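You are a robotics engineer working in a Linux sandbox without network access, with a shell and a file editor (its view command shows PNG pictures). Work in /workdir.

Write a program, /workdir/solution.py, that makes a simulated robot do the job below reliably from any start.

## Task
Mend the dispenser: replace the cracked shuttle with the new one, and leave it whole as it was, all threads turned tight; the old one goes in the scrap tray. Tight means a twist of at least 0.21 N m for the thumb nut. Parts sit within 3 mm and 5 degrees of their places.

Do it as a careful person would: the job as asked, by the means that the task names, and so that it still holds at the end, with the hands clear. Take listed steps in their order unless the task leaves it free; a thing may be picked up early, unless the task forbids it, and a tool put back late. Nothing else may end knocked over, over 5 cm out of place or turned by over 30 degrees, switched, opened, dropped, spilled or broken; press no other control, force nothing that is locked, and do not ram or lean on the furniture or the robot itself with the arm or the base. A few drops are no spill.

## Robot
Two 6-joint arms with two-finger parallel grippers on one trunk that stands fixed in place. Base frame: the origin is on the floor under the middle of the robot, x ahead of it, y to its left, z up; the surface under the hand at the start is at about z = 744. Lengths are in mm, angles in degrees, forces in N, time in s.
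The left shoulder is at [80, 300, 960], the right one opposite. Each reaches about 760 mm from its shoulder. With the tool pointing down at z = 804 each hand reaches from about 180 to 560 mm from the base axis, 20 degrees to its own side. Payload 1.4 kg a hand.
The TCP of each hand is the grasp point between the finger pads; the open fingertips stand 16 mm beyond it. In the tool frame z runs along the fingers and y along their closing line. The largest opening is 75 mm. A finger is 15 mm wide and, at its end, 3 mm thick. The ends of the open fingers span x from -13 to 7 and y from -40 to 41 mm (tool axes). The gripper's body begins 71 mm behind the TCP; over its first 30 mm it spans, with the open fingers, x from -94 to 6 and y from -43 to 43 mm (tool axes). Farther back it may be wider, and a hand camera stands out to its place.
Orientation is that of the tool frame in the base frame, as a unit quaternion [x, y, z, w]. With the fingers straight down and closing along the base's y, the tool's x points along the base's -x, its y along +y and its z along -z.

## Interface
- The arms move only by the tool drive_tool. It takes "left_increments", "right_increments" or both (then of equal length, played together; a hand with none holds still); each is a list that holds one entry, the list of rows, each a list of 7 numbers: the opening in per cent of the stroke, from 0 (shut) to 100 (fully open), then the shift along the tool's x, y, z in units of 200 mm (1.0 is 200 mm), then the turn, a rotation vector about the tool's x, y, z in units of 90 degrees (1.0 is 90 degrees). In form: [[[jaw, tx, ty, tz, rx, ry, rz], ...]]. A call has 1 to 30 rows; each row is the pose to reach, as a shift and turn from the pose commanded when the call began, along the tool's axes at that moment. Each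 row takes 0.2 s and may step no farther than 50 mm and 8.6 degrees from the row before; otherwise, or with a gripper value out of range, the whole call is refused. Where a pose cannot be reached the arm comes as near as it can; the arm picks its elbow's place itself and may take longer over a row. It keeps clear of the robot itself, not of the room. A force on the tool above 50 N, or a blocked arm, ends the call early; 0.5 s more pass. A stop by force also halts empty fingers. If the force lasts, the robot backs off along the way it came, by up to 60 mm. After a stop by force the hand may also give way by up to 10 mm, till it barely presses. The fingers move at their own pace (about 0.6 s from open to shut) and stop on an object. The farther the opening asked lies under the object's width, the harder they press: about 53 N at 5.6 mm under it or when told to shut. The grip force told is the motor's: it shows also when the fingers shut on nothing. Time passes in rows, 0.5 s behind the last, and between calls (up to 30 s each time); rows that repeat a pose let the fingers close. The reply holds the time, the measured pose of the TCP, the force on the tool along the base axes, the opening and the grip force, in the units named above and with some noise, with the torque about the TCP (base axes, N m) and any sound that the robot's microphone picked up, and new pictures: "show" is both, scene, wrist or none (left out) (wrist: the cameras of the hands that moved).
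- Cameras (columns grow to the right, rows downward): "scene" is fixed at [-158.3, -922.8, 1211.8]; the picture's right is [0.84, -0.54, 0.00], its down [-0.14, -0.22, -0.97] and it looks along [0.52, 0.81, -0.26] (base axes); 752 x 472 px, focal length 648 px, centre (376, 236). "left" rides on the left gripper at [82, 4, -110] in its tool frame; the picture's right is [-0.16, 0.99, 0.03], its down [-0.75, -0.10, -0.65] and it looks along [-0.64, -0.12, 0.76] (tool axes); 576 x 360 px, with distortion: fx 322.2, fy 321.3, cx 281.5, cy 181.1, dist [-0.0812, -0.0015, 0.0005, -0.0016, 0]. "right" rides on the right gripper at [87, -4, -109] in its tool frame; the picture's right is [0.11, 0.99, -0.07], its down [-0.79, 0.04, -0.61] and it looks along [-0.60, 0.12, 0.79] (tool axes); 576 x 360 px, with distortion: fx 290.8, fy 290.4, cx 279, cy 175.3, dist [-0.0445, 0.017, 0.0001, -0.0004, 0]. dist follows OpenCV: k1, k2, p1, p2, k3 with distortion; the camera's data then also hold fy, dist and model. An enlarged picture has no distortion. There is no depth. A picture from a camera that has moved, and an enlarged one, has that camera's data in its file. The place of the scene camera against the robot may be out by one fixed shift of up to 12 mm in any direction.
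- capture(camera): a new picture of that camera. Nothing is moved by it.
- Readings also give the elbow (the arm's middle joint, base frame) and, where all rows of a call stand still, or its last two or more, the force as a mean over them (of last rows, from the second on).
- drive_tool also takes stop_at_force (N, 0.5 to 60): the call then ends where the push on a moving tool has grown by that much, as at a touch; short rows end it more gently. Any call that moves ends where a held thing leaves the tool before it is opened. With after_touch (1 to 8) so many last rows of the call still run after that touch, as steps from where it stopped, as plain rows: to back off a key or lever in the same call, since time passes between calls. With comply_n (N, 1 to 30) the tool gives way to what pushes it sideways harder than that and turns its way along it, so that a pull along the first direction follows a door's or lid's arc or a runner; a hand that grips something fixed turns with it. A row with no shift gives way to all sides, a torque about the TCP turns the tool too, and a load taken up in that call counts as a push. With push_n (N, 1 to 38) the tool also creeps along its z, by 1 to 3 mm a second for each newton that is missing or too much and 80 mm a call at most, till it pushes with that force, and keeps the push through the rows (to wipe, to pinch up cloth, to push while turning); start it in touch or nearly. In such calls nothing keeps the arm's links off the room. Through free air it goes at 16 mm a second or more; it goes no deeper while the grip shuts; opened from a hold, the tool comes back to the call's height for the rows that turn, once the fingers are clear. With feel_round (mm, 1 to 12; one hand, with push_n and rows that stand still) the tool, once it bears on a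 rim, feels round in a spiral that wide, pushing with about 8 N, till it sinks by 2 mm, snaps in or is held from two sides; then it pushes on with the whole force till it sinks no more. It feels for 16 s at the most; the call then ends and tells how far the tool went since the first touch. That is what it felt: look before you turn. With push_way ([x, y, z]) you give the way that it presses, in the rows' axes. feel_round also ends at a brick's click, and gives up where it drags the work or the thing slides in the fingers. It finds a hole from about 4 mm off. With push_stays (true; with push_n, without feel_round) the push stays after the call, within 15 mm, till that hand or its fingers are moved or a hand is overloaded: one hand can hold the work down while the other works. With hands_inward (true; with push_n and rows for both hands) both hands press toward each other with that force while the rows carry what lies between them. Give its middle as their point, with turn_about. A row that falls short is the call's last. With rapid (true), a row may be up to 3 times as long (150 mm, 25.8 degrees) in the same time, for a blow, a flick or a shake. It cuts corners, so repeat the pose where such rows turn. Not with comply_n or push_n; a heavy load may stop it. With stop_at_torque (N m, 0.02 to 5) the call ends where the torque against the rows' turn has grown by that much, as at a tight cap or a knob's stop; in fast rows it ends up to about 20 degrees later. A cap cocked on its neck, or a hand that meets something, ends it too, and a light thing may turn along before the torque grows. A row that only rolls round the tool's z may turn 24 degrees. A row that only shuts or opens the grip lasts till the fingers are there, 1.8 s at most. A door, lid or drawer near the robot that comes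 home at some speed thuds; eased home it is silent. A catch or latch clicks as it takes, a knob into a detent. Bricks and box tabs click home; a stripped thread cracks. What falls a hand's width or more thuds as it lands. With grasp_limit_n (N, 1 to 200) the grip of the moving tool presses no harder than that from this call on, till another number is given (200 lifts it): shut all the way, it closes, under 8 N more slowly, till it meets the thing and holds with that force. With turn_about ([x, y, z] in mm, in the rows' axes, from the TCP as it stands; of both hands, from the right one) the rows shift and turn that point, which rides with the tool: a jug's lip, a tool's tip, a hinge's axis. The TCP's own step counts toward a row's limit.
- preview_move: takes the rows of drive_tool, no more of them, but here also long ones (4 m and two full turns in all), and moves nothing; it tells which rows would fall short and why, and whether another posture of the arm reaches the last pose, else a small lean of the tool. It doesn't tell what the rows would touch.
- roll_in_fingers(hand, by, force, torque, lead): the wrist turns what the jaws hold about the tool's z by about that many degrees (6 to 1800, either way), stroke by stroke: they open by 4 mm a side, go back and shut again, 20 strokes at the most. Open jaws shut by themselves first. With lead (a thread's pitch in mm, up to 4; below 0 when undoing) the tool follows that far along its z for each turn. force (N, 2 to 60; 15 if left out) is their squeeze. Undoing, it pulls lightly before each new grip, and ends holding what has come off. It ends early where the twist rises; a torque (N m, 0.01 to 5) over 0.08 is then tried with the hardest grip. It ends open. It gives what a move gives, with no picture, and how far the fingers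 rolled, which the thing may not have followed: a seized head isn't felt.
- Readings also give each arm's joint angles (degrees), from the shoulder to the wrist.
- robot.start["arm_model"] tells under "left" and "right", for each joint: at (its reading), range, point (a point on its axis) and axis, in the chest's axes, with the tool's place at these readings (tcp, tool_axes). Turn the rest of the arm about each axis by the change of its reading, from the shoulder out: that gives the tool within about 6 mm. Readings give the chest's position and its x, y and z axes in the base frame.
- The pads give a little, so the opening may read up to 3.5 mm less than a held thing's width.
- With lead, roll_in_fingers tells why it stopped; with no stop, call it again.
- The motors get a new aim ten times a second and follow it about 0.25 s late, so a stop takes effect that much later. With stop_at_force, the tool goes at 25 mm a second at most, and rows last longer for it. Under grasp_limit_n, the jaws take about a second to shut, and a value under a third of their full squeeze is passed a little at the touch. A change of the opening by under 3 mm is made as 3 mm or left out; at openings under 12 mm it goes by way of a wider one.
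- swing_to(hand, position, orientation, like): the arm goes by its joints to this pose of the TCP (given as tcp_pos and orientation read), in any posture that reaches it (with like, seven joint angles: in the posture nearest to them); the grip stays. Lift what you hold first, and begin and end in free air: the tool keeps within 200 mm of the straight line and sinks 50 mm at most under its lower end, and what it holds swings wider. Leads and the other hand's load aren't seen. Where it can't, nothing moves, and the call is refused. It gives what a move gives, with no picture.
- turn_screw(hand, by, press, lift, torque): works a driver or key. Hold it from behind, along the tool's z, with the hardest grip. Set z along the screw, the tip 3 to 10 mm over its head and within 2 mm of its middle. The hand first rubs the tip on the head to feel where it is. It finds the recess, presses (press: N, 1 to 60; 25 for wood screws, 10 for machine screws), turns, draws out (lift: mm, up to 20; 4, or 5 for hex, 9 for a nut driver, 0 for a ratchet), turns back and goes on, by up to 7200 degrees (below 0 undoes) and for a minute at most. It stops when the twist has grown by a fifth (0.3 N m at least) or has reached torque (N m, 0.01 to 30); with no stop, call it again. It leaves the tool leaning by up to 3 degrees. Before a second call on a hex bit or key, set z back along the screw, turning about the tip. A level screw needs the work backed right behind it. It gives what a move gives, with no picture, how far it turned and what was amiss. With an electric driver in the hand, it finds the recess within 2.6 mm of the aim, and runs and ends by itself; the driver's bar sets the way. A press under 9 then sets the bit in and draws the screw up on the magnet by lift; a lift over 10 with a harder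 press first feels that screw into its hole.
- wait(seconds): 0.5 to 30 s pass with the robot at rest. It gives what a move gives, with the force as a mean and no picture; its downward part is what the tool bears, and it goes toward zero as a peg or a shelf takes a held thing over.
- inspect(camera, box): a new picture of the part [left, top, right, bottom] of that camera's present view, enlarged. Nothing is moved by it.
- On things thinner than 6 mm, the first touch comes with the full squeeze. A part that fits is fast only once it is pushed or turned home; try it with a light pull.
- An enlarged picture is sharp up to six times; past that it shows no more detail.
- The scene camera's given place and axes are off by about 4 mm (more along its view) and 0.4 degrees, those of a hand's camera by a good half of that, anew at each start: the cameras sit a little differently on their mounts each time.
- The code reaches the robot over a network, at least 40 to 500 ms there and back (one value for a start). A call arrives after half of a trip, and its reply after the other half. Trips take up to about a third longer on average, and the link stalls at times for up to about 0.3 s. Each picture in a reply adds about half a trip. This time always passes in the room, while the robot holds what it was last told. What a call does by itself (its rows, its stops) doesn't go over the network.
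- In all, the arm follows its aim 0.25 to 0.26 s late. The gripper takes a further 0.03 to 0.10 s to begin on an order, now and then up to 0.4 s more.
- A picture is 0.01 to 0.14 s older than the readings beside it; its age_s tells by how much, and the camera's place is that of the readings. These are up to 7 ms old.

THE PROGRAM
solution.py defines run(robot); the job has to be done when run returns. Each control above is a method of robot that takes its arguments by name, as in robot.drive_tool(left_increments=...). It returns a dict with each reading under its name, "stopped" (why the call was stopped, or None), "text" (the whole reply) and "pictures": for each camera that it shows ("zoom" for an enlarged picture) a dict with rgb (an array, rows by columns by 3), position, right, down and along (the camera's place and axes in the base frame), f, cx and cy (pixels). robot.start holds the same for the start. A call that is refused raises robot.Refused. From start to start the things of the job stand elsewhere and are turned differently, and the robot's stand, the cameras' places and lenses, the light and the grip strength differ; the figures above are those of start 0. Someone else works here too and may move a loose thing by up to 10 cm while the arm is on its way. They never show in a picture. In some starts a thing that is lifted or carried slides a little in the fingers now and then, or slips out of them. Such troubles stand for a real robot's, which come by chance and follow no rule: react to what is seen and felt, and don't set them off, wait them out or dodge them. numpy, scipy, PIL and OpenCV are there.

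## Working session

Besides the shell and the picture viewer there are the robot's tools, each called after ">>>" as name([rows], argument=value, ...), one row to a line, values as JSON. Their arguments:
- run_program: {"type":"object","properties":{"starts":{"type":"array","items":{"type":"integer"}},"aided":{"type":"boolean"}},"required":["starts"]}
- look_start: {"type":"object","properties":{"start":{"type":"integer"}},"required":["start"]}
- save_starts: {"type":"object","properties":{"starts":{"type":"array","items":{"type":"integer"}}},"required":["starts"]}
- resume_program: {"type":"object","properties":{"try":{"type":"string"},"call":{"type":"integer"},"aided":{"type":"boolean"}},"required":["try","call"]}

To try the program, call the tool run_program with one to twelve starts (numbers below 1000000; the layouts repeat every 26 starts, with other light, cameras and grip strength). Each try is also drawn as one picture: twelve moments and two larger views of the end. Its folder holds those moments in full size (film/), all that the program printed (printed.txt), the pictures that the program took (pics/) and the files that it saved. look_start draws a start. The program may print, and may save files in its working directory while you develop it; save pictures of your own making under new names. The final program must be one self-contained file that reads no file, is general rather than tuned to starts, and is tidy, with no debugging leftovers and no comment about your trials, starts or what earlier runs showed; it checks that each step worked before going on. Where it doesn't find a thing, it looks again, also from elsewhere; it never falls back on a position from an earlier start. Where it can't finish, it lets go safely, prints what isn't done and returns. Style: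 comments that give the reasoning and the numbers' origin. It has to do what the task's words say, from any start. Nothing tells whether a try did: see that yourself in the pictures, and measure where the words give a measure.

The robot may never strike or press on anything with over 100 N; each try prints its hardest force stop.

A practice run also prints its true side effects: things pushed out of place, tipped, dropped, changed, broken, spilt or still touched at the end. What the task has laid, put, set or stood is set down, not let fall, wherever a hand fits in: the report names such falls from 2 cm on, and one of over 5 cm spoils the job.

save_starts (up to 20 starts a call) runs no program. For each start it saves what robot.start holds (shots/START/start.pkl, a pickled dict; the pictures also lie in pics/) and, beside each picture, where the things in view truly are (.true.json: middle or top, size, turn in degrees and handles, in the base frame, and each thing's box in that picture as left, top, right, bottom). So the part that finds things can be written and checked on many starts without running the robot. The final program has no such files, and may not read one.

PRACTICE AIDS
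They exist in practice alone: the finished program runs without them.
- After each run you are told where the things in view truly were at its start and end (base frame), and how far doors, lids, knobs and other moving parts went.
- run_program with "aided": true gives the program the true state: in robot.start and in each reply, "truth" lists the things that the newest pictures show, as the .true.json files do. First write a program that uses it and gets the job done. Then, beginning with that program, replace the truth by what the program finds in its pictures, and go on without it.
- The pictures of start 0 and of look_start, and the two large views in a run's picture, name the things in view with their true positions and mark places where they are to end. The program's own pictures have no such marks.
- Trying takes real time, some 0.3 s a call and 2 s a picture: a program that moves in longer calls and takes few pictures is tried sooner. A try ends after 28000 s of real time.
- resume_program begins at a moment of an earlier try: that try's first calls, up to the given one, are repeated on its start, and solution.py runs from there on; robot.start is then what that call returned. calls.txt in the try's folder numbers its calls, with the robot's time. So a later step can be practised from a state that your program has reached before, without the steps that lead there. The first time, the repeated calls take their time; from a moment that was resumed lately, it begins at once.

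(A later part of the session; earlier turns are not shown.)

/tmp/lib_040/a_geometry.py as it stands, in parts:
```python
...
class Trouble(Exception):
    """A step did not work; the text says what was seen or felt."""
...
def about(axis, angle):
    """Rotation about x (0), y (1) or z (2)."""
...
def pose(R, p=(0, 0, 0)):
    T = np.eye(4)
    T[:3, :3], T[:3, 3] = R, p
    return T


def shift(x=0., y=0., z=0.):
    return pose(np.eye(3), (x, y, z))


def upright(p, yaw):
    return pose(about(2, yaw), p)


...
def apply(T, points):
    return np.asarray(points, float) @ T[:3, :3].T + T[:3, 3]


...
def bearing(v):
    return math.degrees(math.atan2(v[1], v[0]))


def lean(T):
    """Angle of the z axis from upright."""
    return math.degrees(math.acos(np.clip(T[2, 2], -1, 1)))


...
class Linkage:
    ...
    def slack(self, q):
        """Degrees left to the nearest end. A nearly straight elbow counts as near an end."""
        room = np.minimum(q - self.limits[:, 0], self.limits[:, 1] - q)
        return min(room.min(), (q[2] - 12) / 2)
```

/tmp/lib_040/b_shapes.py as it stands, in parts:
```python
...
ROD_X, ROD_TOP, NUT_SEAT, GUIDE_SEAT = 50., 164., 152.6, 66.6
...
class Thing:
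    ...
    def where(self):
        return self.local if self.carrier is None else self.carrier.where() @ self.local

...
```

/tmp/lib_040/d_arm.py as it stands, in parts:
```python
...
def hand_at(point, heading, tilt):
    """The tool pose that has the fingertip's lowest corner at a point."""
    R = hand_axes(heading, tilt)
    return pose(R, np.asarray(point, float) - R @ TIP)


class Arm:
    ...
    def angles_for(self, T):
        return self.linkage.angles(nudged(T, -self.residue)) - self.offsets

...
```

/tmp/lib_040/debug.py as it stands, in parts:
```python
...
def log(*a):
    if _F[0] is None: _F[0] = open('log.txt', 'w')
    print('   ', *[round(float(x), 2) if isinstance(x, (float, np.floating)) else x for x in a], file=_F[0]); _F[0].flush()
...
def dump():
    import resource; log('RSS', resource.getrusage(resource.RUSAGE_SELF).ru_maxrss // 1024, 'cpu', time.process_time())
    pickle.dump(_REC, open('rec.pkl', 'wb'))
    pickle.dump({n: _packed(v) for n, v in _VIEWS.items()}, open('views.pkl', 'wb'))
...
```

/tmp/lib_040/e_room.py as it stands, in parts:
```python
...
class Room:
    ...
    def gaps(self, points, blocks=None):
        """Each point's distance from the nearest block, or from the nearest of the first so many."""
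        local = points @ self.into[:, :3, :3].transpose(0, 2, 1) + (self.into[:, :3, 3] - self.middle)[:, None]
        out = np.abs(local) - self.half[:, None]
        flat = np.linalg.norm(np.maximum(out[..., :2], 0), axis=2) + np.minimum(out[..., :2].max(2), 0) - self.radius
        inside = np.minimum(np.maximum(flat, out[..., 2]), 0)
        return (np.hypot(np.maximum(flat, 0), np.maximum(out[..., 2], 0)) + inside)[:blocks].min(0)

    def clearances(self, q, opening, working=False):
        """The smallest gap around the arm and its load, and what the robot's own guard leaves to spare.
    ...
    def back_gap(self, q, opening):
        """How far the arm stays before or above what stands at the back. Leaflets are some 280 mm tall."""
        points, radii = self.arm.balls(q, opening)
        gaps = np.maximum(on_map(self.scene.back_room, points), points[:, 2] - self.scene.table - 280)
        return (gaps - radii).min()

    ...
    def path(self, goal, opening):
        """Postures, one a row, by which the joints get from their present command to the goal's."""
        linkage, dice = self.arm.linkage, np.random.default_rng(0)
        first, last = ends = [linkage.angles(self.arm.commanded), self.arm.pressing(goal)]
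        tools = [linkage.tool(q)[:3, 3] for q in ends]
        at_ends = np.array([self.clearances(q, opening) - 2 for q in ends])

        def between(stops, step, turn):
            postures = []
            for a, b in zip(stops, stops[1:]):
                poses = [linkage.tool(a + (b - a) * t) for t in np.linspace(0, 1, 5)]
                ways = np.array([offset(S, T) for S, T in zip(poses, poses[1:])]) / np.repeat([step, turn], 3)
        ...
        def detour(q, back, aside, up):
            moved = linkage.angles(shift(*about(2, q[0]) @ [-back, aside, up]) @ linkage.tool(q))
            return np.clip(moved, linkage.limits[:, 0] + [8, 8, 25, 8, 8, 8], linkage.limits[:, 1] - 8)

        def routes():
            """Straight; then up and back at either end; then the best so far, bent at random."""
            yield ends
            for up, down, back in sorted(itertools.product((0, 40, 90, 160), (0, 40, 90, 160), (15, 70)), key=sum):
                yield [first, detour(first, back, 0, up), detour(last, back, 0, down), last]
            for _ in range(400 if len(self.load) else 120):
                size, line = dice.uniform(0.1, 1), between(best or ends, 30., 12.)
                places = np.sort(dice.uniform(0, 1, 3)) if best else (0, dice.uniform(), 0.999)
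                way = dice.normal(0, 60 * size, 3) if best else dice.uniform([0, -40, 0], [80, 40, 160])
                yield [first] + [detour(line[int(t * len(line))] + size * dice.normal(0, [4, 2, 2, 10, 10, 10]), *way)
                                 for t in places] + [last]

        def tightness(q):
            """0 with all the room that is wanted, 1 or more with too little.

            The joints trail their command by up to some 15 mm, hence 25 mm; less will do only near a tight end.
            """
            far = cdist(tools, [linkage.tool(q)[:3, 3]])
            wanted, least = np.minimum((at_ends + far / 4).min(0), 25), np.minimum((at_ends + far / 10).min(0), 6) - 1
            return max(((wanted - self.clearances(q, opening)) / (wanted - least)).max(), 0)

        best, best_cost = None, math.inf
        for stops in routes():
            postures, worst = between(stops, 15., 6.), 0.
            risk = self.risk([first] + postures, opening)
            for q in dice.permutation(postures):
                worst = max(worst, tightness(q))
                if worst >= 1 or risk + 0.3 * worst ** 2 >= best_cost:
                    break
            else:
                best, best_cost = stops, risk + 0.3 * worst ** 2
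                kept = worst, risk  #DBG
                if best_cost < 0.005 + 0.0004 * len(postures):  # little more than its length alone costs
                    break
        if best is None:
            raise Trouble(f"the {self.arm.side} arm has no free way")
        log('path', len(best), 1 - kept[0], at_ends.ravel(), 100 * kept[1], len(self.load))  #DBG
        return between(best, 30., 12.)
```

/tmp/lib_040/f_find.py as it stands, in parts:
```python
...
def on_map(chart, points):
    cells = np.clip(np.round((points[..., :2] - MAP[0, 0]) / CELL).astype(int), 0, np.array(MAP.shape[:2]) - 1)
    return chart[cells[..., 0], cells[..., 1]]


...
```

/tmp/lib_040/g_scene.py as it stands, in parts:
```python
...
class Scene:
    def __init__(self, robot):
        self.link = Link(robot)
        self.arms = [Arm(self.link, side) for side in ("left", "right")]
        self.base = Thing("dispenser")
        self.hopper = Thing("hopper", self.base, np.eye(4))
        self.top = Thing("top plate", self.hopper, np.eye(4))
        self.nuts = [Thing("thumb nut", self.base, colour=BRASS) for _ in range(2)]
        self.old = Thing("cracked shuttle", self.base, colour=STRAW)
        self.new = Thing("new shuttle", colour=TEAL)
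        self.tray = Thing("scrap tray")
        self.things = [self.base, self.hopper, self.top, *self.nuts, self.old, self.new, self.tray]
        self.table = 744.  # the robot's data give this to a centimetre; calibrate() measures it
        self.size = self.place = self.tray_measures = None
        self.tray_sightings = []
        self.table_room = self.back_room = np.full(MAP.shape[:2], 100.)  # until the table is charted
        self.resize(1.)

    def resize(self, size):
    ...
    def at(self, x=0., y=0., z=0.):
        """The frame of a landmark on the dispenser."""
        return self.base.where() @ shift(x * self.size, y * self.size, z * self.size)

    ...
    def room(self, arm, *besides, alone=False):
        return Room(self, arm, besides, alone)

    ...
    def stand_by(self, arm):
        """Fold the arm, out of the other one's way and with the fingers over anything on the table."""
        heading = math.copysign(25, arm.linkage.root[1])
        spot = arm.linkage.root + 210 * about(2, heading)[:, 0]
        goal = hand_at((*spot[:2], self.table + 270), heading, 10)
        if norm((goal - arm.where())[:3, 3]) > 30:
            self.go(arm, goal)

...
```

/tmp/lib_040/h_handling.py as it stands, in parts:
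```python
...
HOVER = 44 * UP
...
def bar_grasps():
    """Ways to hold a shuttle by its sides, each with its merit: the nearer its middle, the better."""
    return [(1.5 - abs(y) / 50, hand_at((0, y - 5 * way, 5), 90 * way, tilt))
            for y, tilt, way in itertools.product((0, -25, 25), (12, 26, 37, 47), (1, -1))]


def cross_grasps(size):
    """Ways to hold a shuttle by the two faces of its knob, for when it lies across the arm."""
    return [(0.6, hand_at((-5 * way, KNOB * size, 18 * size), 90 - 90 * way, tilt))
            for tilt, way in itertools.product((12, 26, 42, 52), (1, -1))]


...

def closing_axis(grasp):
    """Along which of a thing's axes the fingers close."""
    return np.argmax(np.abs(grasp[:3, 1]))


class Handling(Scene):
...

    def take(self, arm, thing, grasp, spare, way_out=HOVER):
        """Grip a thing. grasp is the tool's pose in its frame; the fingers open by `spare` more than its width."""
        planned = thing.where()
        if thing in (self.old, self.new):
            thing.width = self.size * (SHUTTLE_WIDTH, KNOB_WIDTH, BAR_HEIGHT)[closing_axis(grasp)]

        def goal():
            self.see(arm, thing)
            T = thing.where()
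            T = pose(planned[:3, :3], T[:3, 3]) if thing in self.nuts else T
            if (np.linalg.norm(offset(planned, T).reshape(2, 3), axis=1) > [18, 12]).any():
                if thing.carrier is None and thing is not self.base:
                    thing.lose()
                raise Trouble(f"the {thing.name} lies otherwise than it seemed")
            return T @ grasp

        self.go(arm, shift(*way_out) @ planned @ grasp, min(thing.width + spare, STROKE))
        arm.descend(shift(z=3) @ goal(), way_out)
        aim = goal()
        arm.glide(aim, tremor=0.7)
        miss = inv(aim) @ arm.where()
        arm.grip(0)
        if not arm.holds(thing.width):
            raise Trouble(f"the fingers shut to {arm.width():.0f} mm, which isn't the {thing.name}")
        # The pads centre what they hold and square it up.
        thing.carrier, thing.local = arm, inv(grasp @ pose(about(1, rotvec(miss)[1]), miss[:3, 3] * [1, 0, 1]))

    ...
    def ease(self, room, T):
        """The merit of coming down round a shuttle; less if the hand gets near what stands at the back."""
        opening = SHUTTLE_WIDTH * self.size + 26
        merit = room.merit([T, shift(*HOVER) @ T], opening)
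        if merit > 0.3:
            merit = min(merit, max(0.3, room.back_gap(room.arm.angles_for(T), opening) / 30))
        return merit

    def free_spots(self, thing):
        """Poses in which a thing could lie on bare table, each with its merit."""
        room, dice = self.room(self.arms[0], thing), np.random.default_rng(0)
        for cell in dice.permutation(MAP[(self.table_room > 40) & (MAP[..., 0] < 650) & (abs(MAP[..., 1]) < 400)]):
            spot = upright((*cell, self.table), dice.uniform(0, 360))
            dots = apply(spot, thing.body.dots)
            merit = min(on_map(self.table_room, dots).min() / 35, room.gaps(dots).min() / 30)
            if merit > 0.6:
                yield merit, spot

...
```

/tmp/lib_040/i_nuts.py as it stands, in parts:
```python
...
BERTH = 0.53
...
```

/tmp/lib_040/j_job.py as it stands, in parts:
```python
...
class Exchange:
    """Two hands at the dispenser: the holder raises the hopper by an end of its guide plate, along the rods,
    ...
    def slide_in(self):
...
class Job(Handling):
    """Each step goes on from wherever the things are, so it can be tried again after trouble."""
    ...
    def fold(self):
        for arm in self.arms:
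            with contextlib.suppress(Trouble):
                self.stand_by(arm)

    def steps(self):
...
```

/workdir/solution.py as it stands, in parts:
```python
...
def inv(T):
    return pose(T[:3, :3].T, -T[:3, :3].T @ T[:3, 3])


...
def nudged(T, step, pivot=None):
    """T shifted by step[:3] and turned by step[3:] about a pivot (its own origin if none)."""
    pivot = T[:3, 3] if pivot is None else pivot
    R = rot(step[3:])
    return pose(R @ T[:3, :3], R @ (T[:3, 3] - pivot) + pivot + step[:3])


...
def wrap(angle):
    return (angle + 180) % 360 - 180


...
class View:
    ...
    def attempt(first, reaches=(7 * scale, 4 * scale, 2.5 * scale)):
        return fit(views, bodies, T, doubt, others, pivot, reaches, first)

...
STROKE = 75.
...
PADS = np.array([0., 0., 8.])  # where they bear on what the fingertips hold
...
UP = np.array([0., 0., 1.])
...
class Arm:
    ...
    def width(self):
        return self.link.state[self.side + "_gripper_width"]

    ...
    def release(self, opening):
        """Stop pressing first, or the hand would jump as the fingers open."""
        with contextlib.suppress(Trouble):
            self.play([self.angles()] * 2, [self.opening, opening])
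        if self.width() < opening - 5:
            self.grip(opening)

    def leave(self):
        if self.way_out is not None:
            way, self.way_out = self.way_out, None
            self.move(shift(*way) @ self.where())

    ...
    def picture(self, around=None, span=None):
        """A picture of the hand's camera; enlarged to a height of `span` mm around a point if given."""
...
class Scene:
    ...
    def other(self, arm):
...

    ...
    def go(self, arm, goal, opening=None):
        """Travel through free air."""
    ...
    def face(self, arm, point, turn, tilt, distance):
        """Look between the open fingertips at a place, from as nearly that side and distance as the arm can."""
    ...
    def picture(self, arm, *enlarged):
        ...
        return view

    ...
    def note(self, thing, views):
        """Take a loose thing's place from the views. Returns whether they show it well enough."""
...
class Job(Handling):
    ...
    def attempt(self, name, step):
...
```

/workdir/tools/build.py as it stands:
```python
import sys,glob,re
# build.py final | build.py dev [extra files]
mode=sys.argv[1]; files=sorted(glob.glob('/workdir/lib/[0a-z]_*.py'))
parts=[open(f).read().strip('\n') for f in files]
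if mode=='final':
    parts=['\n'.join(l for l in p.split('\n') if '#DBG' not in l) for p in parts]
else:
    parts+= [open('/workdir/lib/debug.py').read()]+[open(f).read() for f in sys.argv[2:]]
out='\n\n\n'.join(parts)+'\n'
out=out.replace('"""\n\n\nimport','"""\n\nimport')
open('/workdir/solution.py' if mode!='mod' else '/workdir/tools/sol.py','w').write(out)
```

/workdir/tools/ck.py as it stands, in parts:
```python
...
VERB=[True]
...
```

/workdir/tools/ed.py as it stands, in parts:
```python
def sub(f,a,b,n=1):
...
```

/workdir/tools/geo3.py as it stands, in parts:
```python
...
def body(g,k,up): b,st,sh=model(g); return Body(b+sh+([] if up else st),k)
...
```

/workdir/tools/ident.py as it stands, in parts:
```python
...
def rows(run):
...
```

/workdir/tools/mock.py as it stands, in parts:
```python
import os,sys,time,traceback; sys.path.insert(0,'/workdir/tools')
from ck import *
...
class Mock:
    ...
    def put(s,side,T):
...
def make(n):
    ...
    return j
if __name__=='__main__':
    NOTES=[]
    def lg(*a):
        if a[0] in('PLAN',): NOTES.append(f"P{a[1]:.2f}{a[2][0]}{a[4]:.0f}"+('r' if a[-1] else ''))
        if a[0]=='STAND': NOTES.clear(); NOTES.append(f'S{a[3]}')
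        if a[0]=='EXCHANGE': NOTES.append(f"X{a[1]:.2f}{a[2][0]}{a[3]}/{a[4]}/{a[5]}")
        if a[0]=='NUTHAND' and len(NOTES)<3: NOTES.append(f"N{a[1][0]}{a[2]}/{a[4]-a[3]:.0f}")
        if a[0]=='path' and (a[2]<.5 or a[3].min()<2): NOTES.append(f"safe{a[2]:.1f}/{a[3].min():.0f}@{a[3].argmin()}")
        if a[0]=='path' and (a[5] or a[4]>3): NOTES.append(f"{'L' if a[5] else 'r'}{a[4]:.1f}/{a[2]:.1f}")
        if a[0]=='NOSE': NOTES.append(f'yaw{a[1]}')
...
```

```bash
cd /workdir && tail -12 tools/mock.py; cat > /tmp/r300.py <<'E'
import sys; sys.path.insert(0,'/workdir/tools')
from mock import *
VERB[0]=False
def setup(dx=0,dy=0,yaw=-47,k=1.02):
    j=make(14); j.resize(k); j.table=745.
    j.base.put(upright((458,234,745),-174)); j.place=j.base.where()
    j.tray.put(upright((458,-101,745),-110)); j.old.put(upright((460,-89,749),-109))
    j.new.put(upright((406+dx,53+dy,745),yaw))
    for n,x in zip(j.nuts,(-ROD_X,ROD_X)): n.put(j.at(BERTH*x,0,NUT_SEAT),j.top)
    for a in j.arms: j.stand_by(a)
    return j
if __name__=='__main__':
  for dx,dy,yaw in ((0,0,-47),(10,-1,97),(10,10,-40),(-10,0,-55)):
    j=setup(dx,dy,yaw); VERB[0]=True; sol.log=lambda *a: print('   ',*[np.round(x,2) if isinstance(x,(float,np.ndarray)) else x for x in a]) if a[0] in('PLAN','path','EXCHANGE') else None
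    try: Exchange(j,j.new).slide_in(); print('ok')
    except Trouble as e: print(e)
    sol.log=lambda *a:None
E
python3 tools/build.py mod; time python3 /tmp/r300.py; sed -n 60,155p lib/a_geometry.py
```

```text
    sol.log=lg
    for n in map(int,sys.argv[1:]):
        NOTES.clear(); t0=time.time(); PICS[0]=0
        try: j=make(n)
        except KeyError as e: print(n,'missing',e); continue
        try:
            for name,step in j.steps()[1:-2]: step()
            j.fold(); res='ok'
        except Trouble as e: res=f'TROUBLE {name}: {e} @'+' '.join(f.name for f in traceback.extract_tb(e.__traceback__)[1:])
        except Exception: res=traceback.format_exc()[-700:]
        r=j.link.robot
        print(n,res,f'sim {r.t:.0f}s calls {r.calls} pics {PICS[0]} cpu {time.time()-t0:.0f} slack {r.slack:.0f}',*NOTES,flush=True)
    EXCHANGE 0.62 right 1 66 0
    PLAN 0.72 left tilt 42.0 [ -0.   -58.95  23.53] None
    path 4 0.85 [ 38.6  493.33  25.12 124.84] 1.03 0
    path 5 0.39 [ 29.41 124.84  23.17 542.18] 6.87 66
    path 4 0.92 [ 38.6  486.91  18.24  94.4 ] 2.71 0
    path 4 1.0 [ 16.08  94.7   38.6  486.91] 2.6 0
ok
    EXCHANGE 0.62 right 1 66 0
    PLAN 0.57 right tilt 26.0 [-0.    6.4  21.56] (array([384.,  88., 745.]), -137.29909499267433)
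    path 4 1.0 [ 38.6  486.91  28.8  195.61] 2.15 0
    path 2 1.0 [ 28.8  195.61  38.95 585.64] 0.4 66
    PLAN 0.72 left tilt 42.0 [ -0.   -58.95  23.53] None
    path 4 1.0 [ 30.62 585.26  38.6  486.91] 1.48 0
    path 4 0.85 [ 38.6  493.33  17.35 130.89] 0.98 0
    path 5 0.95 [ 29.3  130.89  23.17 542.18] 5.77 66
    path 4 1.0 [ 38.6  486.91  16.22  94.4 ] 2.59 0
    path 4 1.0 [ 16.08  94.7   38.6  486.91] 2.6 0
ok
    EXCHANGE 0.62 right 1 66 0
    PLAN 0.62 left tilt 42.0 [ -0.   -58.95  23.53] None
    path 4 0.91 [ 38.6  493.33  28.1  179.44] 1.03 0
    path 5 0.75 [ 30.81 179.44  23.17 542.18] 5.52 66
    path 4 0.92 [ 38.6  486.91  18.24  94.4 ] 2.71 0
    path 4 1.0 [ 16.08  94.7   38.6  486.91] 2.6 0
ok
    EXCHANGE 0.62 right 1 66 0
    PLAN 0.72 left tilt 42.0 [ -0.   -58.95  23.53] None
    path 4 1.0 [ 38.6  493.33  28.19  71.04] 1.13 0
    path 5 0.78 [ 28.19  71.04  23.17 542.18] 4.79 66
    path 4 0.92 [ 38.6  486.91  18.24  94.4 ] 2.71 0
    path 4 1.0 [ 16.08  94.7   38.6  486.91] 2.6 0
ok

def nudged(T, step, pivot=None):
    """T shifted by step[:3] and turned by step[3:] about a pivot (its own origin if none)."""
    pivot = T[:3, 3] if pivot is None else pivot
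    R = rot(step[3:])
    return pose(R @ T[:3, :3], R @ (T[:3, 3] - pivot) + pivot + step[:3])


def offset(T, goal):
    """The step that nudged() needs to bring T to the goal."""
    return np.r_[goal[:3, 3] - T[:3, 3], rotvec(goal[:3, :3] @ T[:3, :3].T)]


def norm(v):
    return float(np.linalg.norm(v))


def wrap(angle):
    return (angle + 180) % 360 - 180


def bearing(v):
    return math.degrees(math.atan2(v[1], v[0]))


def lean(T):
    """Angle of the z axis from upright."""
    return math.degrees(math.acos(np.clip(T[2, 2], -1, 1)))


def hand_axes(heading, tilt):
    """Tool axes with a level closing line, the fingers tilted from straight down toward the heading."""
    return about(2, heading) @ about(1, 180 - tilt)


# ---------------------------------------------------------------------------
# Kinematics
# ---------------------------------------------------------------------------

class Linkage:
    """Closed-form kinematics of an arm, with the lengths and ranges of robot.start["arm_model"].

    The six angles are: azimuth, three pitches (each 0 when straight on), wrist yaw, roll.
    """

    def __init__(self, start, side):
        model = start["arm_model"][side]
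        point, axis = np.array(model["point"]), np.array(model["axis"])
        wrist = point[5] + axis[5] * ((point[6] - point[5]) @ axis[5])
        self.root = np.r_[point[0, :2], point[1, 2] + start["chest position"][2]]
        self.crank = norm((point[1] - point[0])[:2])
        self.lengths = [norm(point[3] - point[1]), norm(point[4] - point[3]), norm(wrist - point[4])]
        self.hand = np.array(model["tool_axes"]) @ (model["tcp"] - wrist) * [1, 0, 1]
        # The forearm is cranked, so the elbow's and the wrist's readings differ from the plain bends.
        upper, fore = point[3] - point[1], point[4] - point[3]
        cranked = model["at"][3] - math.degrees(math.acos(upper @ fore / norm(upper) / norm(fore)))
        span = np.array(model["range"])
        turn = np.abs(span[0]).min()
        self.limits = np.array([[-turn, turn], span[1], [0, span[3, 1] - cranked],
                                span[4] + cranked, span[5] - 90, span[6]])

    def frames(self, q):
        """Poses of shoulder, elbow, wrist pitch joint, wrist point and tool."""
        R = about(2, q[0])
        p = self.root + self.crank * R[:, 0]
        chain = []
        for angle, length in zip(q[1:4], self.lengths):
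            R = R @ about(1, angle)
            chain.append(pose(R, p))
            p = p + length * R[:, 2]
        chain.append(pose(R, p))
        R = R @ about(0, q[4]) @ about(2, q[5])
        return chain + [pose(R, p + R @ self.hand)]

    def tool(self, q):
        return self.frames(q)[-1]

    def angles(self, T):
        """Joint angles for a tool pose. Beyond reach the elbow's comes out below zero."""
        upper, fore, link = self.lengths
        w = T[:3, 3] - T[:3, :3] @ self.hand - self.root
        azimuth = bearing(w)
        R = about(2, -azimuth) @ T[:3, :3]
        pitch = math.atan2(R[0, 2], R[2, 2]) % (2 * math.pi)
        out = math.hypot(w[0], w[1]) - self.crank - link * math.sin(pitch)
        up = w[2] - link * math.cos(pitch)
        c = (out ** 2 + up ** 2 - upper ** 2 - fore ** 2) / (2 * upper * fore)
        elbow = math.acos(max(c, -1)) if c < 1 else -math.sqrt(2 * (c - 1))
        shoulder = math.atan2(out, up) - math.atan2(fore * math.sin(elbow), upper + fore * math.cos(elbow))
        return np.r_[azimuth, np.degrees([shoulder, elbow, pitch - shoulder - elbow,
                                          math.asin(np.clip(-R[1, 2], -1, 1)), math.atan2(R[1, 0], R[1, 1])])]

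    def slack(self, q):
        """Degrees left to the nearest end. A nearly straight elbow counts as near an end."""
        room = np.minimum(q - self.limits[:, 0], self.limits[:, 1] - q)
        return min(room.min(), (q[2] - 12) / 2)
real	0m31.120s
user	0m31.108s
sys	0m0.103s
```

```bash
cd /workdir && cat > /tmp/r300b.py <<'E'
import sys; sys.path.insert(0,'/tmp')
from r300 import *
class Stop(Exception): pass
def one(seed):
    d=np.random.default_rng(seed); sol.log=lambda *a:None
    j=setup(*d.normal(0,4,2),-47+d.normal(0,3)); 
    for a in j.arms: a.offsets=d.normal(0,1.5,6)
    out=[]
    def lg(*a):
        if a[0]=='PLAN': out.append(f'P{a[2][0]}{a[4]:.0f}'+'r'*bool(a[-1]))
        if a[0]=='path' and a[5]: out.append(f'{a[1]}:{a[2]:.2f}/{a[4]:.1f}')
    sol.log=lg; t=time.time()
    def stop(*a): raise Stop
    Exchange.lift=stop
    try: Exchange(j,j.new).slide_in()
    except Trouble as e: out.append(str(e))
    except Stop: pass
    return seed,out,round(time.time()-t)
if __name__=='__main__':
    import multiprocessing as mp
    for r in mp.Pool(2).imap(one,range(24)): print(*r)
E
time python3 /tmp/r300b.py
```

```text
0 ['Pl42', '5:0.95/6.0'] 6
1 ['Pl42', '5:0.96/5.9'] 6
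2 ['Pl42', '5:1.00/5.6'] 6
3 ['Pl12r', '2:1.00/0.2', 'Pl42', '5:0.97/5.7'] 14
4 ['Pl42', '5:0.76/5.9'] 5
5 ['Pl45', '5:0.98/6.0'] 6
6 ['Pl42', '5:0.99/5.9'] 6
7 ['Pl42', '5:0.95/6.0'] 5
8 ['Pl45', '5:0.98/6.3'] 6
9 ['Pl42', '5:0.38/3.8'] 5
10 ['Pl42', '5:0.96/6.1'] 6
11 ['Pl42', '5:0.44/9.5'] 5
12 ['Pl42', '5:0.63/7.2'] 6
13 ['Pl12r', '2:1.00/0.2', 'Pl42', '5:0.95/5.6'] 14
14 ['Pl45', '5:0.94/6.0'] 6
15 ['Pl42', '5:0.96/6.4'] 6
16 ['Pl42', '5:0.14/4.8'] 5
17 ['Pl42', 'the left arm has no free way'] 5
18 ['Pl42', '5:0.99/7.2'] 6
19 ['Pl45', '5:0.03/4.4'] 5
20 ['Pl42', '5:0.99/6.5'] 6
21 ['Pl42', '5:0.98/6.5'] 6
22 ['Pl42', '5:0.28/6.4'] 5
23 ['Pl45', '5:0.18/5.1'] 5
real	1m16.890s
user	2m31.816s
sys	0m0.218s
```

```bash
cd /workdir && python3 - <<'E'
import sys; sys.path.insert(0,'tools')
from ed import *
sub('e_room.py','''        linkage, dice = self.arm.linkage, np.random.default_rng(0)
''','''        linkage, dice = self.arm.linkage, self.scene.dice
''')
between('e_room.py','''        def routes():''','''        def tightness(q):''','''        def routes():
            """Straight; then up and back at either end; then the best so far, bent at random.

            While that is tight, the search goes on for longer, and every other route is a new one.
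            """
            yield ends
            for up, down, back in sorted(itertools.product((0, 40, 90, 160), (0, 40, 90, 160), (15, 70)), key=sum):
                yield [first, detour(first, back, 0, up), detour(last, back, 0, down), last]
            for count in range(1500):
                if count >= (400 if len(self.load) else 120) and tightest < 0.4:
                    return
                anew = tightest >= 0.4 and count % 2
                size, line = dice.uniform(0.1, 1), between(ends if anew else best, 30., 12.)
                places = (0, dice.uniform(), 0.999) if anew else np.sort(dice.uniform(0, 1, 3))
                way = dice.uniform([0, -40, 0], [80, 40, 160]) if anew else dice.normal(0, 60 * size, 3)
                yield [first] + [detour(line[int(t * len(line))] + size * dice.normal(0, [4, 2, 2, 10, 10, 10]), *way)
                                 for t in places] + [last]

''')
between('e_room.py','''        best, best_cost = None, math.inf''','''        return between(best, 30., 12.)''','''        best, best_cost, tightest = ends, math.inf, math.inf
        for stops in routes():
            postures, worst = between(stops, 15., 6.), 0.
            risk = self.risk([first] + postures, opening)
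            for q in dice.permutation(postures):
                worst = max(worst, tightness(q))
                cost = risk + 0.3 * worst ** 2 + (worst >= 1)
                if cost >= best_cost:
                    break
            else:
                best, best_cost, tightest = stops, cost, worst
                kept = worst, risk  #DBG
                if cost < 0.005 + 0.0004 * len(postures):  # little more than its length alone costs
                    break
        if tightest >= 1:
            raise Trouble(f"the {self.arm.side} arm has no free way")
        log('path', len(best), 1 - kept[0], at_ends.ravel(), 100 * kept[1], len(self.load))  #DBG
''')
sub('g_scene.py','''        self.tray_sightings = []
''','''        self.tray_sightings = []
        self.dice = np.random.default_rng(0)  # one for all searches, so that a second try differs from the first
''')
sub('h_handling.py','''        room, dice = self.room(self.arms[0], thing), np.random.default_rng(0)
''','''        room, dice = self.room(self.arms[0], thing), self.dice
''')
E
python3 tools/build.py mod; sed -i 's/range(24)/range(48)/' /tmp/r300b.py; time python3 /tmp/r300b.py
```

```text
0 ['Pl42', '5:0.87/10.3'] 8
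1 ['Pl42', '5:0.98/6.4'] 6
2 ['Pl42', '5:0.94/6.1'] 6
3 ['Pl12r', '2:1.00/0.1', 'Pl42', '5:0.93/5.0'] 14
4 ['Pl42', '5:0.94/5.8'] 6
5 ['Pl45', '5:0.79/5.1'] 6
6 ['Pl42', '5:0.94/5.9'] 7
7 ['Pl42', '5:0.99/6.0'] 7
8 ['Pl45', '5:0.95/12.4'] 7
9 ['Pl42', '5:1.00/6.2'] 6
10 ['Pl42', '5:0.71/6.0'] 6
11 ['Pl42', '5:1.00/10.2'] 6
12 ['Pl42', '5:0.92/5.4'] 6
13 ['Pl12r', '2:1.00/0.1', 'Pl42', '5:0.96/6.0'] 14
14 ['Pl45', '5:0.96/12.5'] 8
15 ['Pl42', '5:1.00/5.9'] 6
16 ['Pl42', '5:0.93/5.9'] 6
17 ['Pl42', '5:1.00/6.4'] 6
18 ['Pl42', '5:0.91/6.4'] 6
19 ['Pl45', '5:0.99/5.5'] 7
20 ['Pl42', '5:0.97/7.1'] 6
21 ['Pl42', '5:0.95/5.8'] 7
22 ['Pl42', '5:1.00/6.1'] 6
23 ['Pl45', '5:0.98/6.1'] 7
24 ['Pl45', '5:0.60/6.2'] 10
25 ['Pl42', '5:0.98/4.8'] 6
26 ['Pl42', '5:0.99/6.6'] 6
27 ['Pl42', '5:0.95/4.9'] 6
28 ['Pl42', '5:0.85/5.3'] 6
29 ['Pl45', '5:0.98/6.5'] 6
30 ['Pl42', '5:0.92/4.8'] 6
31 ['Pl45', '5:0.96/5.7'] 6
32 ['Pl45', '5:0.86/6.5'] 6
33 ['Pl42', '5:0.62/10.3'] 6
34 ['Pl42', '5:0.96/6.0'] 6
35 ['Pl42', '5:0.95/5.9'] 6
36 ['Pl42', '5:0.85/5.1'] 6
37 ['Pl45', '5:0.95/6.0'] 6
38 ['Pl42', '5:0.94/5.8'] 6
39 ['Pl42', '5:0.76/3.7'] 6
40 ['Pl42', '5:0.96/6.0'] 6
41 ['Pl42', '5:0.99/4.9'] 6
42 ['Pl42', '5:0.95/5.4'] 6
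43 ['Pl42', '5:0.96/5.8'] 6
44 ['Pl42', '5:0.98/6.2'] 6
45 ['Pl42', '5:1.00/6.2'] 6
46 ['Pl42', '5:1.00/6.4'] 6
47 ['Pl42', '5:0.96/5.1'] 6
real	2m44.686s
user	5m24.402s
sys	0m0.345s
```

```bash
cd /workdir && diff -r lib /tmp/lib_040 | head -90; cat > tools/stress.py <<'E'
import sys; sys.path.insert(0,'/workdir/tools')
from mock import *
VERB[0]=False
def one(seed):
    d=np.random.default_rng(seed); sol.log=lambda *a:None; n=seed%26; t=time.time()
    j=make(n); dz=d.uniform(736,754)-j.table; j.table+=dz; j.resize(d.uniform(.92,1.07))
    S=shift(*d.normal(0,6,2),dz)
    j.base.put(S@j.base.where()@pose(about(2,d.normal(0,2)))); j.place=j.base.where(); j.tray.put(S@j.tray.where())
    home=S@j.new.where(); room=j.room(j.arms[0],j.new,alone=True)
    for _ in range(200):
        far=d.random()<.4
        T=shift(*d.uniform(-70,70,2)*far)@home@pose(about(2,180*d.integers(2)+d.normal(0,25 if far else 3)))
        dots=apply(T,j.new.body.dots)
        if room.gaps(dots).min()>10 and on_map(j.table_room,dots).min()>5: break
    else: T=home
    j.new.put(T)
    for a in j.arms: a.offsets=d.normal(0,1.8,6)
    out=[]
    def lg(*a):
        if a[0]=='PLAN': out.append(f'P{a[1]:.2f}{a[2][0]}'+'r'*bool(a[-1]))
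        if a[0]=='path' and a[2]<.55: out.append(f'tight{a[2]:.2f}')
        if a[0]=='STAND': out.append(f'S{a[3]:.0f}')
    sol.log=lg
    try:
        for name,step in j.steps()[1:-1]: step()
        j.fold(); res='ok'
    except Trouble as e: res=f'TROUBLE {name}: {e} @'+' '.join(f.name for f in traceback.extract_tb(e.__traceback__)[1:])+f' new {T[:2,3].round()} {bearing(T[:3,0]):.0f}'
    except Exception: res=traceback.format_exc()[-700:]
    return seed,n,res,f'cpu{time.time()-t:.0f}',*out
if __name__=='__main__':
    import multiprocessing as mp
    for r in mp.Pool(2).imap_unordered(one,range(*map(int,sys.argv[1:3]))): print(*r,flush=True)
E
python3 tools/build.py mod; OMP_NUM_THREADS=1 nohup python3 tools/stress.py 0 208 > /tmp/stress.txt 2>&1 &
sleep 560; wc -l /tmp/stress.txt; grep -v " ok " /tmp/stress.txt | cut -c1-260; grep tight /tmp/stress.txt | cut -c1-200
```

```text
diff -r lib/e_room.py /tmp/lib_040/e_room.py
87c87
<         linkage, dice = self.arm.linkage, self.scene.dice
---
>         linkage, dice = self.arm.linkage, np.random.default_rng(0)
106,109c106
<             """Straight; then up and back at either end; then the best so far, bent at random.
< 
<             While that is tight, the search goes on for longer, and every other route is a new one.
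<             """
---
>             """Straight; then up and back at either end; then the best so far, bent at random."""
113,119c110,113
<             for count in range(1500):
<                 if count >= (400 if len(self.load) else 120) and tightest < 0.4:
<                     return
<                 anew = tightest >= 0.4 and count % 2
<                 size, line = dice.uniform(0.1, 1), between(ends if anew else best, 30., 12.)
<                 places = (0, dice.uniform(), 0.999) if anew else np.sort(dice.uniform(0, 1, 3))
<                 way = dice.uniform([0, -40, 0], [80, 40, 160]) if anew else dice.normal(0, 60 * size, 3)
---
>             for _ in range(400 if len(self.load) else 120):
>                 size, line = dice.uniform(0.1, 1), between(best or ends, 30., 12.)
>                 places = np.sort(dice.uniform(0, 1, 3)) if best else (0, dice.uniform(), 0.999)
>                 way = dice.normal(0, 60 * size, 3) if best else dice.uniform([0, -40, 0], [80, 40, 160])
132c126
<         best, best_cost, tightest = ends, math.inf, math.inf
---
>         best, best_cost = None, math.inf
138,139c132
<                 cost = risk + 0.3 * worst ** 2 + (worst >= 1)
<                 if cost >= best_cost:
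---
>                 if worst >= 1 or risk + 0.3 * worst ** 2 >= best_cost:
142c135
<                 best, best_cost, tightest = stops, cost, worst
---
>                 best, best_cost = stops, risk + 0.3 * worst ** 2
144c137
<                 if cost < 0.005 + 0.0004 * len(postures):  # little more than its length alone costs
---
>                 if best_cost < 0.005 + 0.0004 * len(postures):  # little more than its length alone costs
146c139
<         if tightest >= 1:
---
>         if best is None:
diff -r lib/g_scene.py /tmp/lib_040/g_scene.py
24d23
<         self.dice = np.random.default_rng(0)  # one for all searches, so that a second try differs from the first
diff -r lib/h_handling.py /tmp/lib_040/h_handling.py
126c126
<         room, dice = self.room(self.arms[0], thing), self.dice
---
>         room, dice = self.room(self.arms[0], thing), np.random.default_rng(0)
60 /tmp/stress.txt
27 1 TROUBLE fitting the new shuttle: no arm can take the new shuttle as it is needed @<lambda> slide_in bring plan new [649. 192.] 14 cpu22 P0.50lr P0.77r
```

```bash
sleep 575; wc -l /tmp/stress.txt
```

```text
126 /tmp/stress.txt
```

```bash
sleep 570; wc -l /tmp/stress.txt; grep -v " ok " /tmp/stress.txt | cut -c1-260; grep tight /tmp/stress.txt | cut -c1-200
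```

```text
192 /tmp/stress.txt
27 1 TROUBLE fitting the new shuttle: no arm can take the new shuttle as it is needed @<lambda> slide_in bring plan new [649. 192.] 14 cpu22 P0.50lr P0.77r
105 1 TROUBLE fitting the new shuttle: no arm can take the new shuttle as it is needed @<lambda> slide_in bring plan new [655. 198.] -162 cpu19 P0.58lr P0.77r
183 1 TROUBLE fitting the new shuttle: no arm can take the new shuttle as it is needed @<lambda> slide_in bring plan new [649. 206.] 19 cpu17 P0.50lr P0.77r
```

```bash
cd /workdir && sleep 120; wc -l /tmp/stress.txt; awk '$2==1' /tmp/stress.txt | cut -c1-220; echo; awk '{for(i=4;i<=NF;i++) if($i ~ /^P0\.[012]/) {print; break}}' /tmp/stress.txt | cut -c1-150; for f in runs/03*_start*/log.txt; do s=${f#*start}; s=${s%/*}; if [ $((s%26)) = 1 ]; then echo $f; grep "note new\|PLAN" $f | cut -c1-150; fi; done; cat > /tmp/r27.py <<'E'
import sys; sys.path.insert(0,'/workdir/tools')
import stress
from stress import *
orig=Handling.plan
def plan(job,thing,holds,use):
    if thing is job.new:
        print('base',job.base.where()[:3,3].round(),round(bearing(job.base.where()[:3,0])),'size',job.size,'new',thing.where()[:3,3].round())
        for arm in job.arms:
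            room=job.room(arm,thing,alone=True); rows=[]
            for m,a,g in holds:
                if a is not arm: continue
                T=thing.where()@g; q=arm.angles_for(T); q2=arm.angles_for(shift(*HOVER)@T)
                rows.append((round(float(job.ease(room,T)),2),int(closing_axis(g)),g[:3,3].round(),round(180-lean(g)),q.round(),round(float(arm.linkage.slack(q)),1),room.clearances(q,58,True).round()[0],room.clearances(q2,58,True).round()[0],round(room.back_gap(q,58))))
            for r in sorted(rows,key=lambda r:-r[0])[:4]: print(arm.side,*r)
        raise Trouble('x')
    return orig(job,thing,holds,use)
Handling.plan=plan
for s in map(int,sys.argv[1:]): one(s)
E
python3 /tmp/r27.py 27 105 183 1
```

```text
208 /tmp/stress.txt
1 1 ok cpu29 P0.58lr P0.77r P0.48l
27 1 TROUBLE fitting the new shuttle: no arm can take the new shuttle as it is needed @<lambda> slide_in bring plan new [649. 192.] 14 cpu22 P0.50lr P0.77r
53 1 ok cpu31 P0.50lr P0.77r P0.52l
79 1 ok cpu24 P0.50lr P0.77r P0.36l
105 1 TROUBLE fitting the new shuttle: no arm can take the new shuttle as it is needed @<lambda> slide_in bring plan new [655. 198.] -162 cpu19 P0.58lr P0.77r
131 1 ok cpu17 S15 P1.00r P0.25lr P0.70r S-14
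157 1 ok cpu20 P0.57lr P0.77r P0.62l
183 1 TROUBLE fitting the new shuttle: no arm can take the new shuttle as it is needed @<lambda> slide_in bring plan new [649. 206.] 19 cpu17 P0.50lr P0.77r

15 15 ok cpu22 P0.53r P0.26rr P0.67r
37 11 ok cpu30 P0.67l P0.28rr P0.71rr P0.89l
61 9 ok cpu20 P0.91r P0.17lr P0.48rr P0.60r
87 9 ok cpu20 S-15 P0.91r P0.22rr P0.49rr P0.65r S15
118 14 ok cpu31 P0.35lr P0.45l P0.19rr P0.76l
126 22 ok cpu31 P0.38lr P0.52l P0.29lr P0.61rr P0.78l
131 1 ok cpu17 S15 P1.00r P0.25lr P0.70r S-14
139 9 ok cpu10 P0.98r P0.23lr P0.59r
152 22 ok cpu26 P0.72l P0.28lr P0.58lr P0.82l
165 9 ok cpu14 P0.98r P0.19lr P0.51r
178 22 ok cpu17 P0.82l P0.27rr P0.78l
191 9 ok cpu16 S-15 P0.90r P0.18lr P0.52rr P0.66r S15
runs/031_start131/log.txt
    note new shuttle 0.88 (array([640.81, 218.4 , 729.84]), 19.719193968351064)
runs/034_start157/log.txt
    note new shuttle 0.86 (array([638.66, 215.6 , 733.9 ]), 19.464642859439948)
    PLAN 0.51 left tilt 46.81 [ -1.28 -56.39  24.2 ] (array([408.  , 374.  , 737.55]), -20.09018411160958)
    PLAN 0.65 left tilt 42.0 [-10.91 -49.88  32.54] None
    PLAN 0.26 left tilt 47.0 [-0.   37.24 19.96] (array([496.  , 390.  , 737.55]), 17.25464364475338)
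    note new shuttle 0.82 (array([637.84, 212.34, 737.85]), 19.296179172825685)
    PLAN 0.66 left tilt 12.0 [ 0.   -2.35 21.41] (array([486.  , 384.  , 737.55]), -154.6783896006983)
    note new shuttle 0.93 (array([496.87, 394.55, 737.8 ]), 17.224642515072823)
    PLAN 0.83 left tilt 45.0 [ -0.   -55.84  23.2 ] None
    note new shuttle 0.88 (array([486.51, 379.52, 735.77]), -154.8190283317876)
runs/039_start261/log.txt
    note new shuttle 0.95 (array([641.16, 219.26, 730.98]), 19.941836376330762)
    PLAN 0.54 left tilt 45.51 [ -0.62 -55.58  26.12] (array([462.  , -54.  , 735.25]), -63.2377399742161)
    PLAN 0.77 right tilt 37.0 [-0.   -9.54 20.99] None
    PLAN 0.2 left tilt 47.0 [-0.   37.24 19.96] (array([548.  , 310.  , 735.25]), 101.80377809472847)
    note new shuttle 0.93 (array([639.09, 216.67, 735.72]), 19.720926434812565)
    PLAN 0.61 left tilt 12.0 [ 0.    2.35 21.41] (array([406.  , 334.  , 735.25]), -159.25830312036462)
    note new shuttle 0.99 (array([553.11, 310.18, 735.51]), 101.83875154286763)
    PLAN 0.82 left tilt 45.0 [ -0.  -56.1  23.2] None
    note new shuttle 0.87 (array([406.86, 331.81, 734.48]), -159.34614010988065)
base [517. 140. 749.] -95 size 0.9670721408333648 new [649. 192. 749.]
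left -1.03 1 [-11. -51.  33.] 42 [-18.  68.  45.  36. -22. -22.] 16.7 -21.0 -9.0 16
left -1.31 0 [-0. 37. 20.] 47 [  3.  97. -13.  88.  45.  76.] -13.1 17.0 25.0 2
left -1.45 1 [-14. -51.  32.] 52 [-20.  62.  63.  15. -28. -20.] 25.3 -29.0 -12.0 35
left -1.7 0 [-0. 12. 20.] 47 [  0.  99. -17.  88.  44.  73.] -17.0 -3.0 -4.0 5
right -5.03 1 [-14. -51.  32.] 52 [ 40. 113. -50.  70.  21.  17.] -50.3 -40.0 -16.0 109
right -6.75 1 [-11. -51.  33.] 42 [ 39. 119. -67.  91.  17.  20.] -67.5 -9.0 -11.0 146
right -9.23 1 [ -6. -51.  34.] 26 [ 38. 129. -92. 121.  11.  22.] -92.3 -22.0 -16.0 216
right -9.68 0 [ -0. -58.  23.] 48 [ 29. 134. -97. 129. -45. -68.] -96.8 -29.0 -22.0 222
base [523. 146. 747.] -97 size 1.0687189663221888 new [655. 198. 747.]
left -0.26 0 [ -0. -62.  23.] 45 [ 6. 84.  7. 80. 47. 73.] -2.6 26.0 38.0 -2
left -0.3 1 [ 11. -56.  35.] 42 [ -7.  54.  68.  24. -14. -19.] 28.0 -6.0 -8.0 39
left -0.55 1 [  6. -56.  36.] 26 [ -5.  68.  34.  59.  -7. -21.] 10.8 3.0 -11.0 6
left -0.76 0 [ -0. -37.  20.] 47 [ 4. 90. -3. 82. 49. 69.] -7.6 14.0 16.0 -5
right -7.79 1 [ 14. -56.  34.] 52 [ 50. 128. -78.  82.  26.  19.] -77.9 -24.0 -19.0 195
right -9.09 1 [ 11. -56.  35.] 42 [ 49. 132. -91. 101.  21.  22.] -90.9 -27.0 -23.0 230
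right -10.62 0 [-0. 37. 20.] 47 [  33.  140. -106.  132.  -43.  -72.] -106.2 -37.0 -32.0 253
right -10.74 0 [-0. 12. 20.] 47 [  35.  141. -107.  131.  -43.  -69.] -107.4 -38.0 -33.0 262
base [517. 154. 753.] -98 size 1.0553947806719661 new [649. 206. 753.]
left -0.02 0 [-0. 12. 20.] 47 [-1. 83. 12. 70. 44. 62.] -0.2 -2.0 12.0 -3
left -0.03 0 [-0. 37. 20.] 47 [ 2. 79. 19. 69. 45. 66.] 3.4 17.0 26.0 0
left -1.22 0 [ -0. -13.  20.] 47 [ -3.  95. -12.  80.  43.  59.] -12.2 -19.0 4.0 -4
left -1.25 1 [-11. -56.  35.] 42 [-20.  69.  37.  41. -24. -31.] 12.5 -25.0 -13.0 8
right -5.49 1 [-14. -56.  33.] 52 [ 38. 112. -55.  70.  16.  14.] -54.9 -41.0 -25.0 110
right -7.17 1 [-11. -56.  35.] 42 [ 37. 118. -72.  91.  13.  16.] -71.7 -4.0 -5.0 150
right -9.66 1 [ -6. -56.  36.] 26 [ 36. 127. -97. 122.   8.  18.] -96.6 -24.0 -19.0 224
right -10.54 0 [ -0. -62.  23.] 48 [  27.  134. -105.  136.  -47.  -74.] -105.4 -36.0 -30.0 249
base [513. 138. 745.] -95 size 1.0625695544488905 new [645. 190. 745.]
left 0.46 0 [ -0. -63.  23.] 48 [ 4. 71. 34. 61. 47. 67.] 10.8 18.0 41.0 14
left 0.39 0 [ -0. -62.  23.] 45 [ 3. 71. 31. 64. 44. 67.] 9.3 26.0 43.0 12
left 0.3 0 [ -0. -61.  24.] 42 [ 2. 72. 27. 66. 41. 67.] 7.7 34.0 40.0 8
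left 0.3 0 [ -0. -37.  20.] 47 [ 1. 73. 29. 60. 45. 64.] 8.6 13.0 23.0 8
right -6.87 1 [ 14. -56.  33.] 52 [ 48. 124. -69.  79.  23.  19.] -68.7 -21.0 -14.0 184
right -8.25 1 [ 11. -56.  35.] 42 [ 47. 129. -82.  98.  18.  22.] -82.5 -24.0 -19.0 216
right -10.08 0 [-0. 37. 20.] 47 [  30.  138. -101.  133.  -46.  -73.] -100.8 -35.0 -30.0 247
right -10.18 0 [-0. 12. 20.] 47 [  32.  139. -102.  132.  -45.  -70.] -101.8 -36.0 -31.0 254
```

```bash
cd /workdir && cat > /tmp/r27b.py <<'E'
import sys; sys.path.insert(0,'/workdir/tools')
import stress
from stress import *
def steps(job):
    thing=job.new; arm=job.arms[0]; room=job.room(arm,thing,alone=True); out=[]
    knob=[hand_at((0,-52*job.size,8),90,t) for t in (42,45,48)]
    sets={'now':[g for _,g in bar_grasps()+cross_grasps(job.size)]+knob,
      'y45':[hand_at((0,45-5*w,5),90*w,t) for w in(1,-1) for t in (12,26,37,47)],
      'y55':[hand_at((0,55-5*w,5),90*w,t) for w in(1,-1) for t in (12,26,37,47)],
      'y50t51':[hand_at((0,y-5*w,7),90*w,51) for w in(1,-1) for y in (-50,50)],
      'y50t54':[hand_at((0,y-5*w,8),90*w,54) for w in(1,-1) for y in (-50,50)],
      'stop':[hand_at((-5*w,62*job.size,18*job.size),90-90*w,t) for t in (12,26,42,52) for w in (1,-1)]}
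    for k,G in sets.items(): out.append(f"{k} {max(job.ease(room,thing.where()@g) for g in G):.2f}")
    print(thing.where()[:3,3].round(),round(bearing(thing.where()[:3,0])),*out,flush=True)
    return []
Job.steps=steps
for s in range(1,26*16,26): one(s)
E
python3 /tmp/r27b.py
```

```text
[645. 190. 745.] -161 now 0.46 y45 -1.12 y55 -1.62 y50t51 0.43 y50t54 0.06 stop -1.26
[649. 192. 749.] 14 now -1.03 y45 -1.14 y55 -1.10 y50t51 -0.84 y50t54 -0.28 stop 0.16
[648. 192. 736.] -161 now 0.39 y45 -1.74 y55 -2.20 y50t51 0.43 y50t54 0.06 stop -1.18
[642. 177. 753.] -148 now 0.21 y45 0.33 y55 0.30 y50t51 0.43 y50t54 0.06 stop 0.32
[655. 198. 747.] -162 now -0.26 y45 -2.62 y55 -2.88 y50t51 0.05 y50t54 0.06 stop -1.28
[639. 196. 748.] 18 now 0.39 y45 0.52 y55 0.59 y50t51 0.43 y50t54 0.06 stop -0.02
[641. 209. 741.] -159 now 0.71 y45 -0.43 y55 -0.20 y50t51 0.43 y50t54 0.06 stop -1.15
[649. 206. 753.] 19 now -0.02 y45 0.20 y55 0.27 y50t51 0.39 y50t54 0.06 stop -0.33
[634. 197. 741.] -165 now 0.46 y45 -0.30 y55 -1.10 y50t51 0.43 y50t54 0.06 stop -1.13
[650. 208. 745.] -167 now -0.25 y45 -3.22 y55 -3.38 y50t51 -2.27 y50t54 -2.19 stop -0.94
[644. 195. 742.] 19 now 0.30 y45 0.39 y55 0.46 y50t51 0.43 y50t54 0.06 stop -0.09
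[643. 207. 751.] 15 now -0.27 y45 -0.14 y55 -0.11 y50t51 -0.33 y50t54 -0.12 stop 0.09
[641. 200. 747.] 13 now -1.09 y45 -1.34 y55 -1.35 y50t51 -1.10 y50t54 -0.98 stop 0.37
[645. 201. 741.] -161 now 0.49 y45 -1.06 y55 -1.49 y50t51 0.43 y50t54 0.06 stop -1.25
[643. 204. 750.] -164 now 0.23 y45 -1.54 y55 -1.87 y50t51 0.39 y50t54 0.06 stop -1.20
[650. 193. 736.] -155 now 0.72 y45 -0.33 y55 -0.99 y50t51 0.43 y50t54 0.06 stop -0.26
```

```bash
cd /workdir && python3 - <<'E'
import sys; sys.path.insert(0,'tools')
from ed import *
sub('h_handling.py','''def closing_axis(grasp):''','''def askew(T, angle):
    """A tool pose turned about the upright through its pads."""
    return nudged(T, np.r_[0, 0, 0, angle * UP], apply(T, PADS))


def closing_axis(grasp):''')
sub('h_handling.py','''    def take(self, arm, thing, grasp, spare, way_out=HOVER):
        """Grip a thing. grasp is the tool's pose in its frame; the fingers open by `spare` more than its width."""
''','''    def take(self, arm, thing, grasp, spare, way_out=HOVER, skew=0.):
        """Grip a thing. grasp is the tool's pose in its frame; the fingers open by `spare` more than its width.

        If the hand comes askew by so many degrees, the closing fingers turn the thing by as much.
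        """
''')
sub('h_handling.py','''            return T @ grasp

        self.go(arm, shift(*way_out) @ planned @ grasp, min(thing.width + spare, STROKE))''','''            return askew(T @ grasp, skew)

        self.go(arm, shift(*way_out) @ askew(planned @ grasp, skew), min(thing.width + spare, STROKE))''')
E
cat > src/skew.py <<'E'
def run(robot):
    try:
        job = Job(robot); job.attempt('s', job.survey); new = job.new; dice = np.random.default_rng(int(job.size * 1e6))
        knob = [(1.5, hand_at((0, -52 * job.size, 8), 90, 45))]
        for k, skew in enumerate((12, -20, 20, -28, 28, -12, 20, -20)):
            grasps = knob if k % 3 == 0 else [g for g in bar_grasps() if 180 - lean(g[1]) > 30]
            def opts(grasps):
                o = []
                for arm in job.arms:
                    room = job.room(arm, new, alone=True)
                    for _, g in grasps:
                        S = askew(new.where() @ g, skew)
                        if room.gaps(apply(S @ inv(g), new.body.dots)).min() > 3 and job.ease(room, S) > .5: o.append((arm, g))
                return o
            o = opts(grasps) or opts(bar_grasps())
            if not o: print('none', skew); continue
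            arm, g = o[dice.integers(len(o))]
            job.stand_by(job.other(arm)); yaw = bearing(new.where()[:3, 0]); res = 'ok'
            try: job.take(arm, new, g, 40, HOVER, skew)
            except Trouble as e: res = str(e)
            w = arm.width(); job.picture(arm)
            if new.carrier is arm: new.put(new.where())
            arm.release(70); arm.leave()
            job.face(arm, new.where()[:3, 3], 0, 0, 300); job.note(new, [job.picture(arm)])
            print(f'skew {skew} y {g[1,3]:.0f} tilt {180-lean(g):.0f} width {w-new.width:+.1f} turned {wrap(bearing(new.where()[:3,0])-yaw):.0f} {res}')
    except Exception:
        print(traceback.format_exc()[-600:])
    finally: dump()
E
python3 tools/build.py dev src/skew.py; tail -3 solution.py
```

```text
        print(traceback.format_exc()[-600:])
    finally: dump()
```

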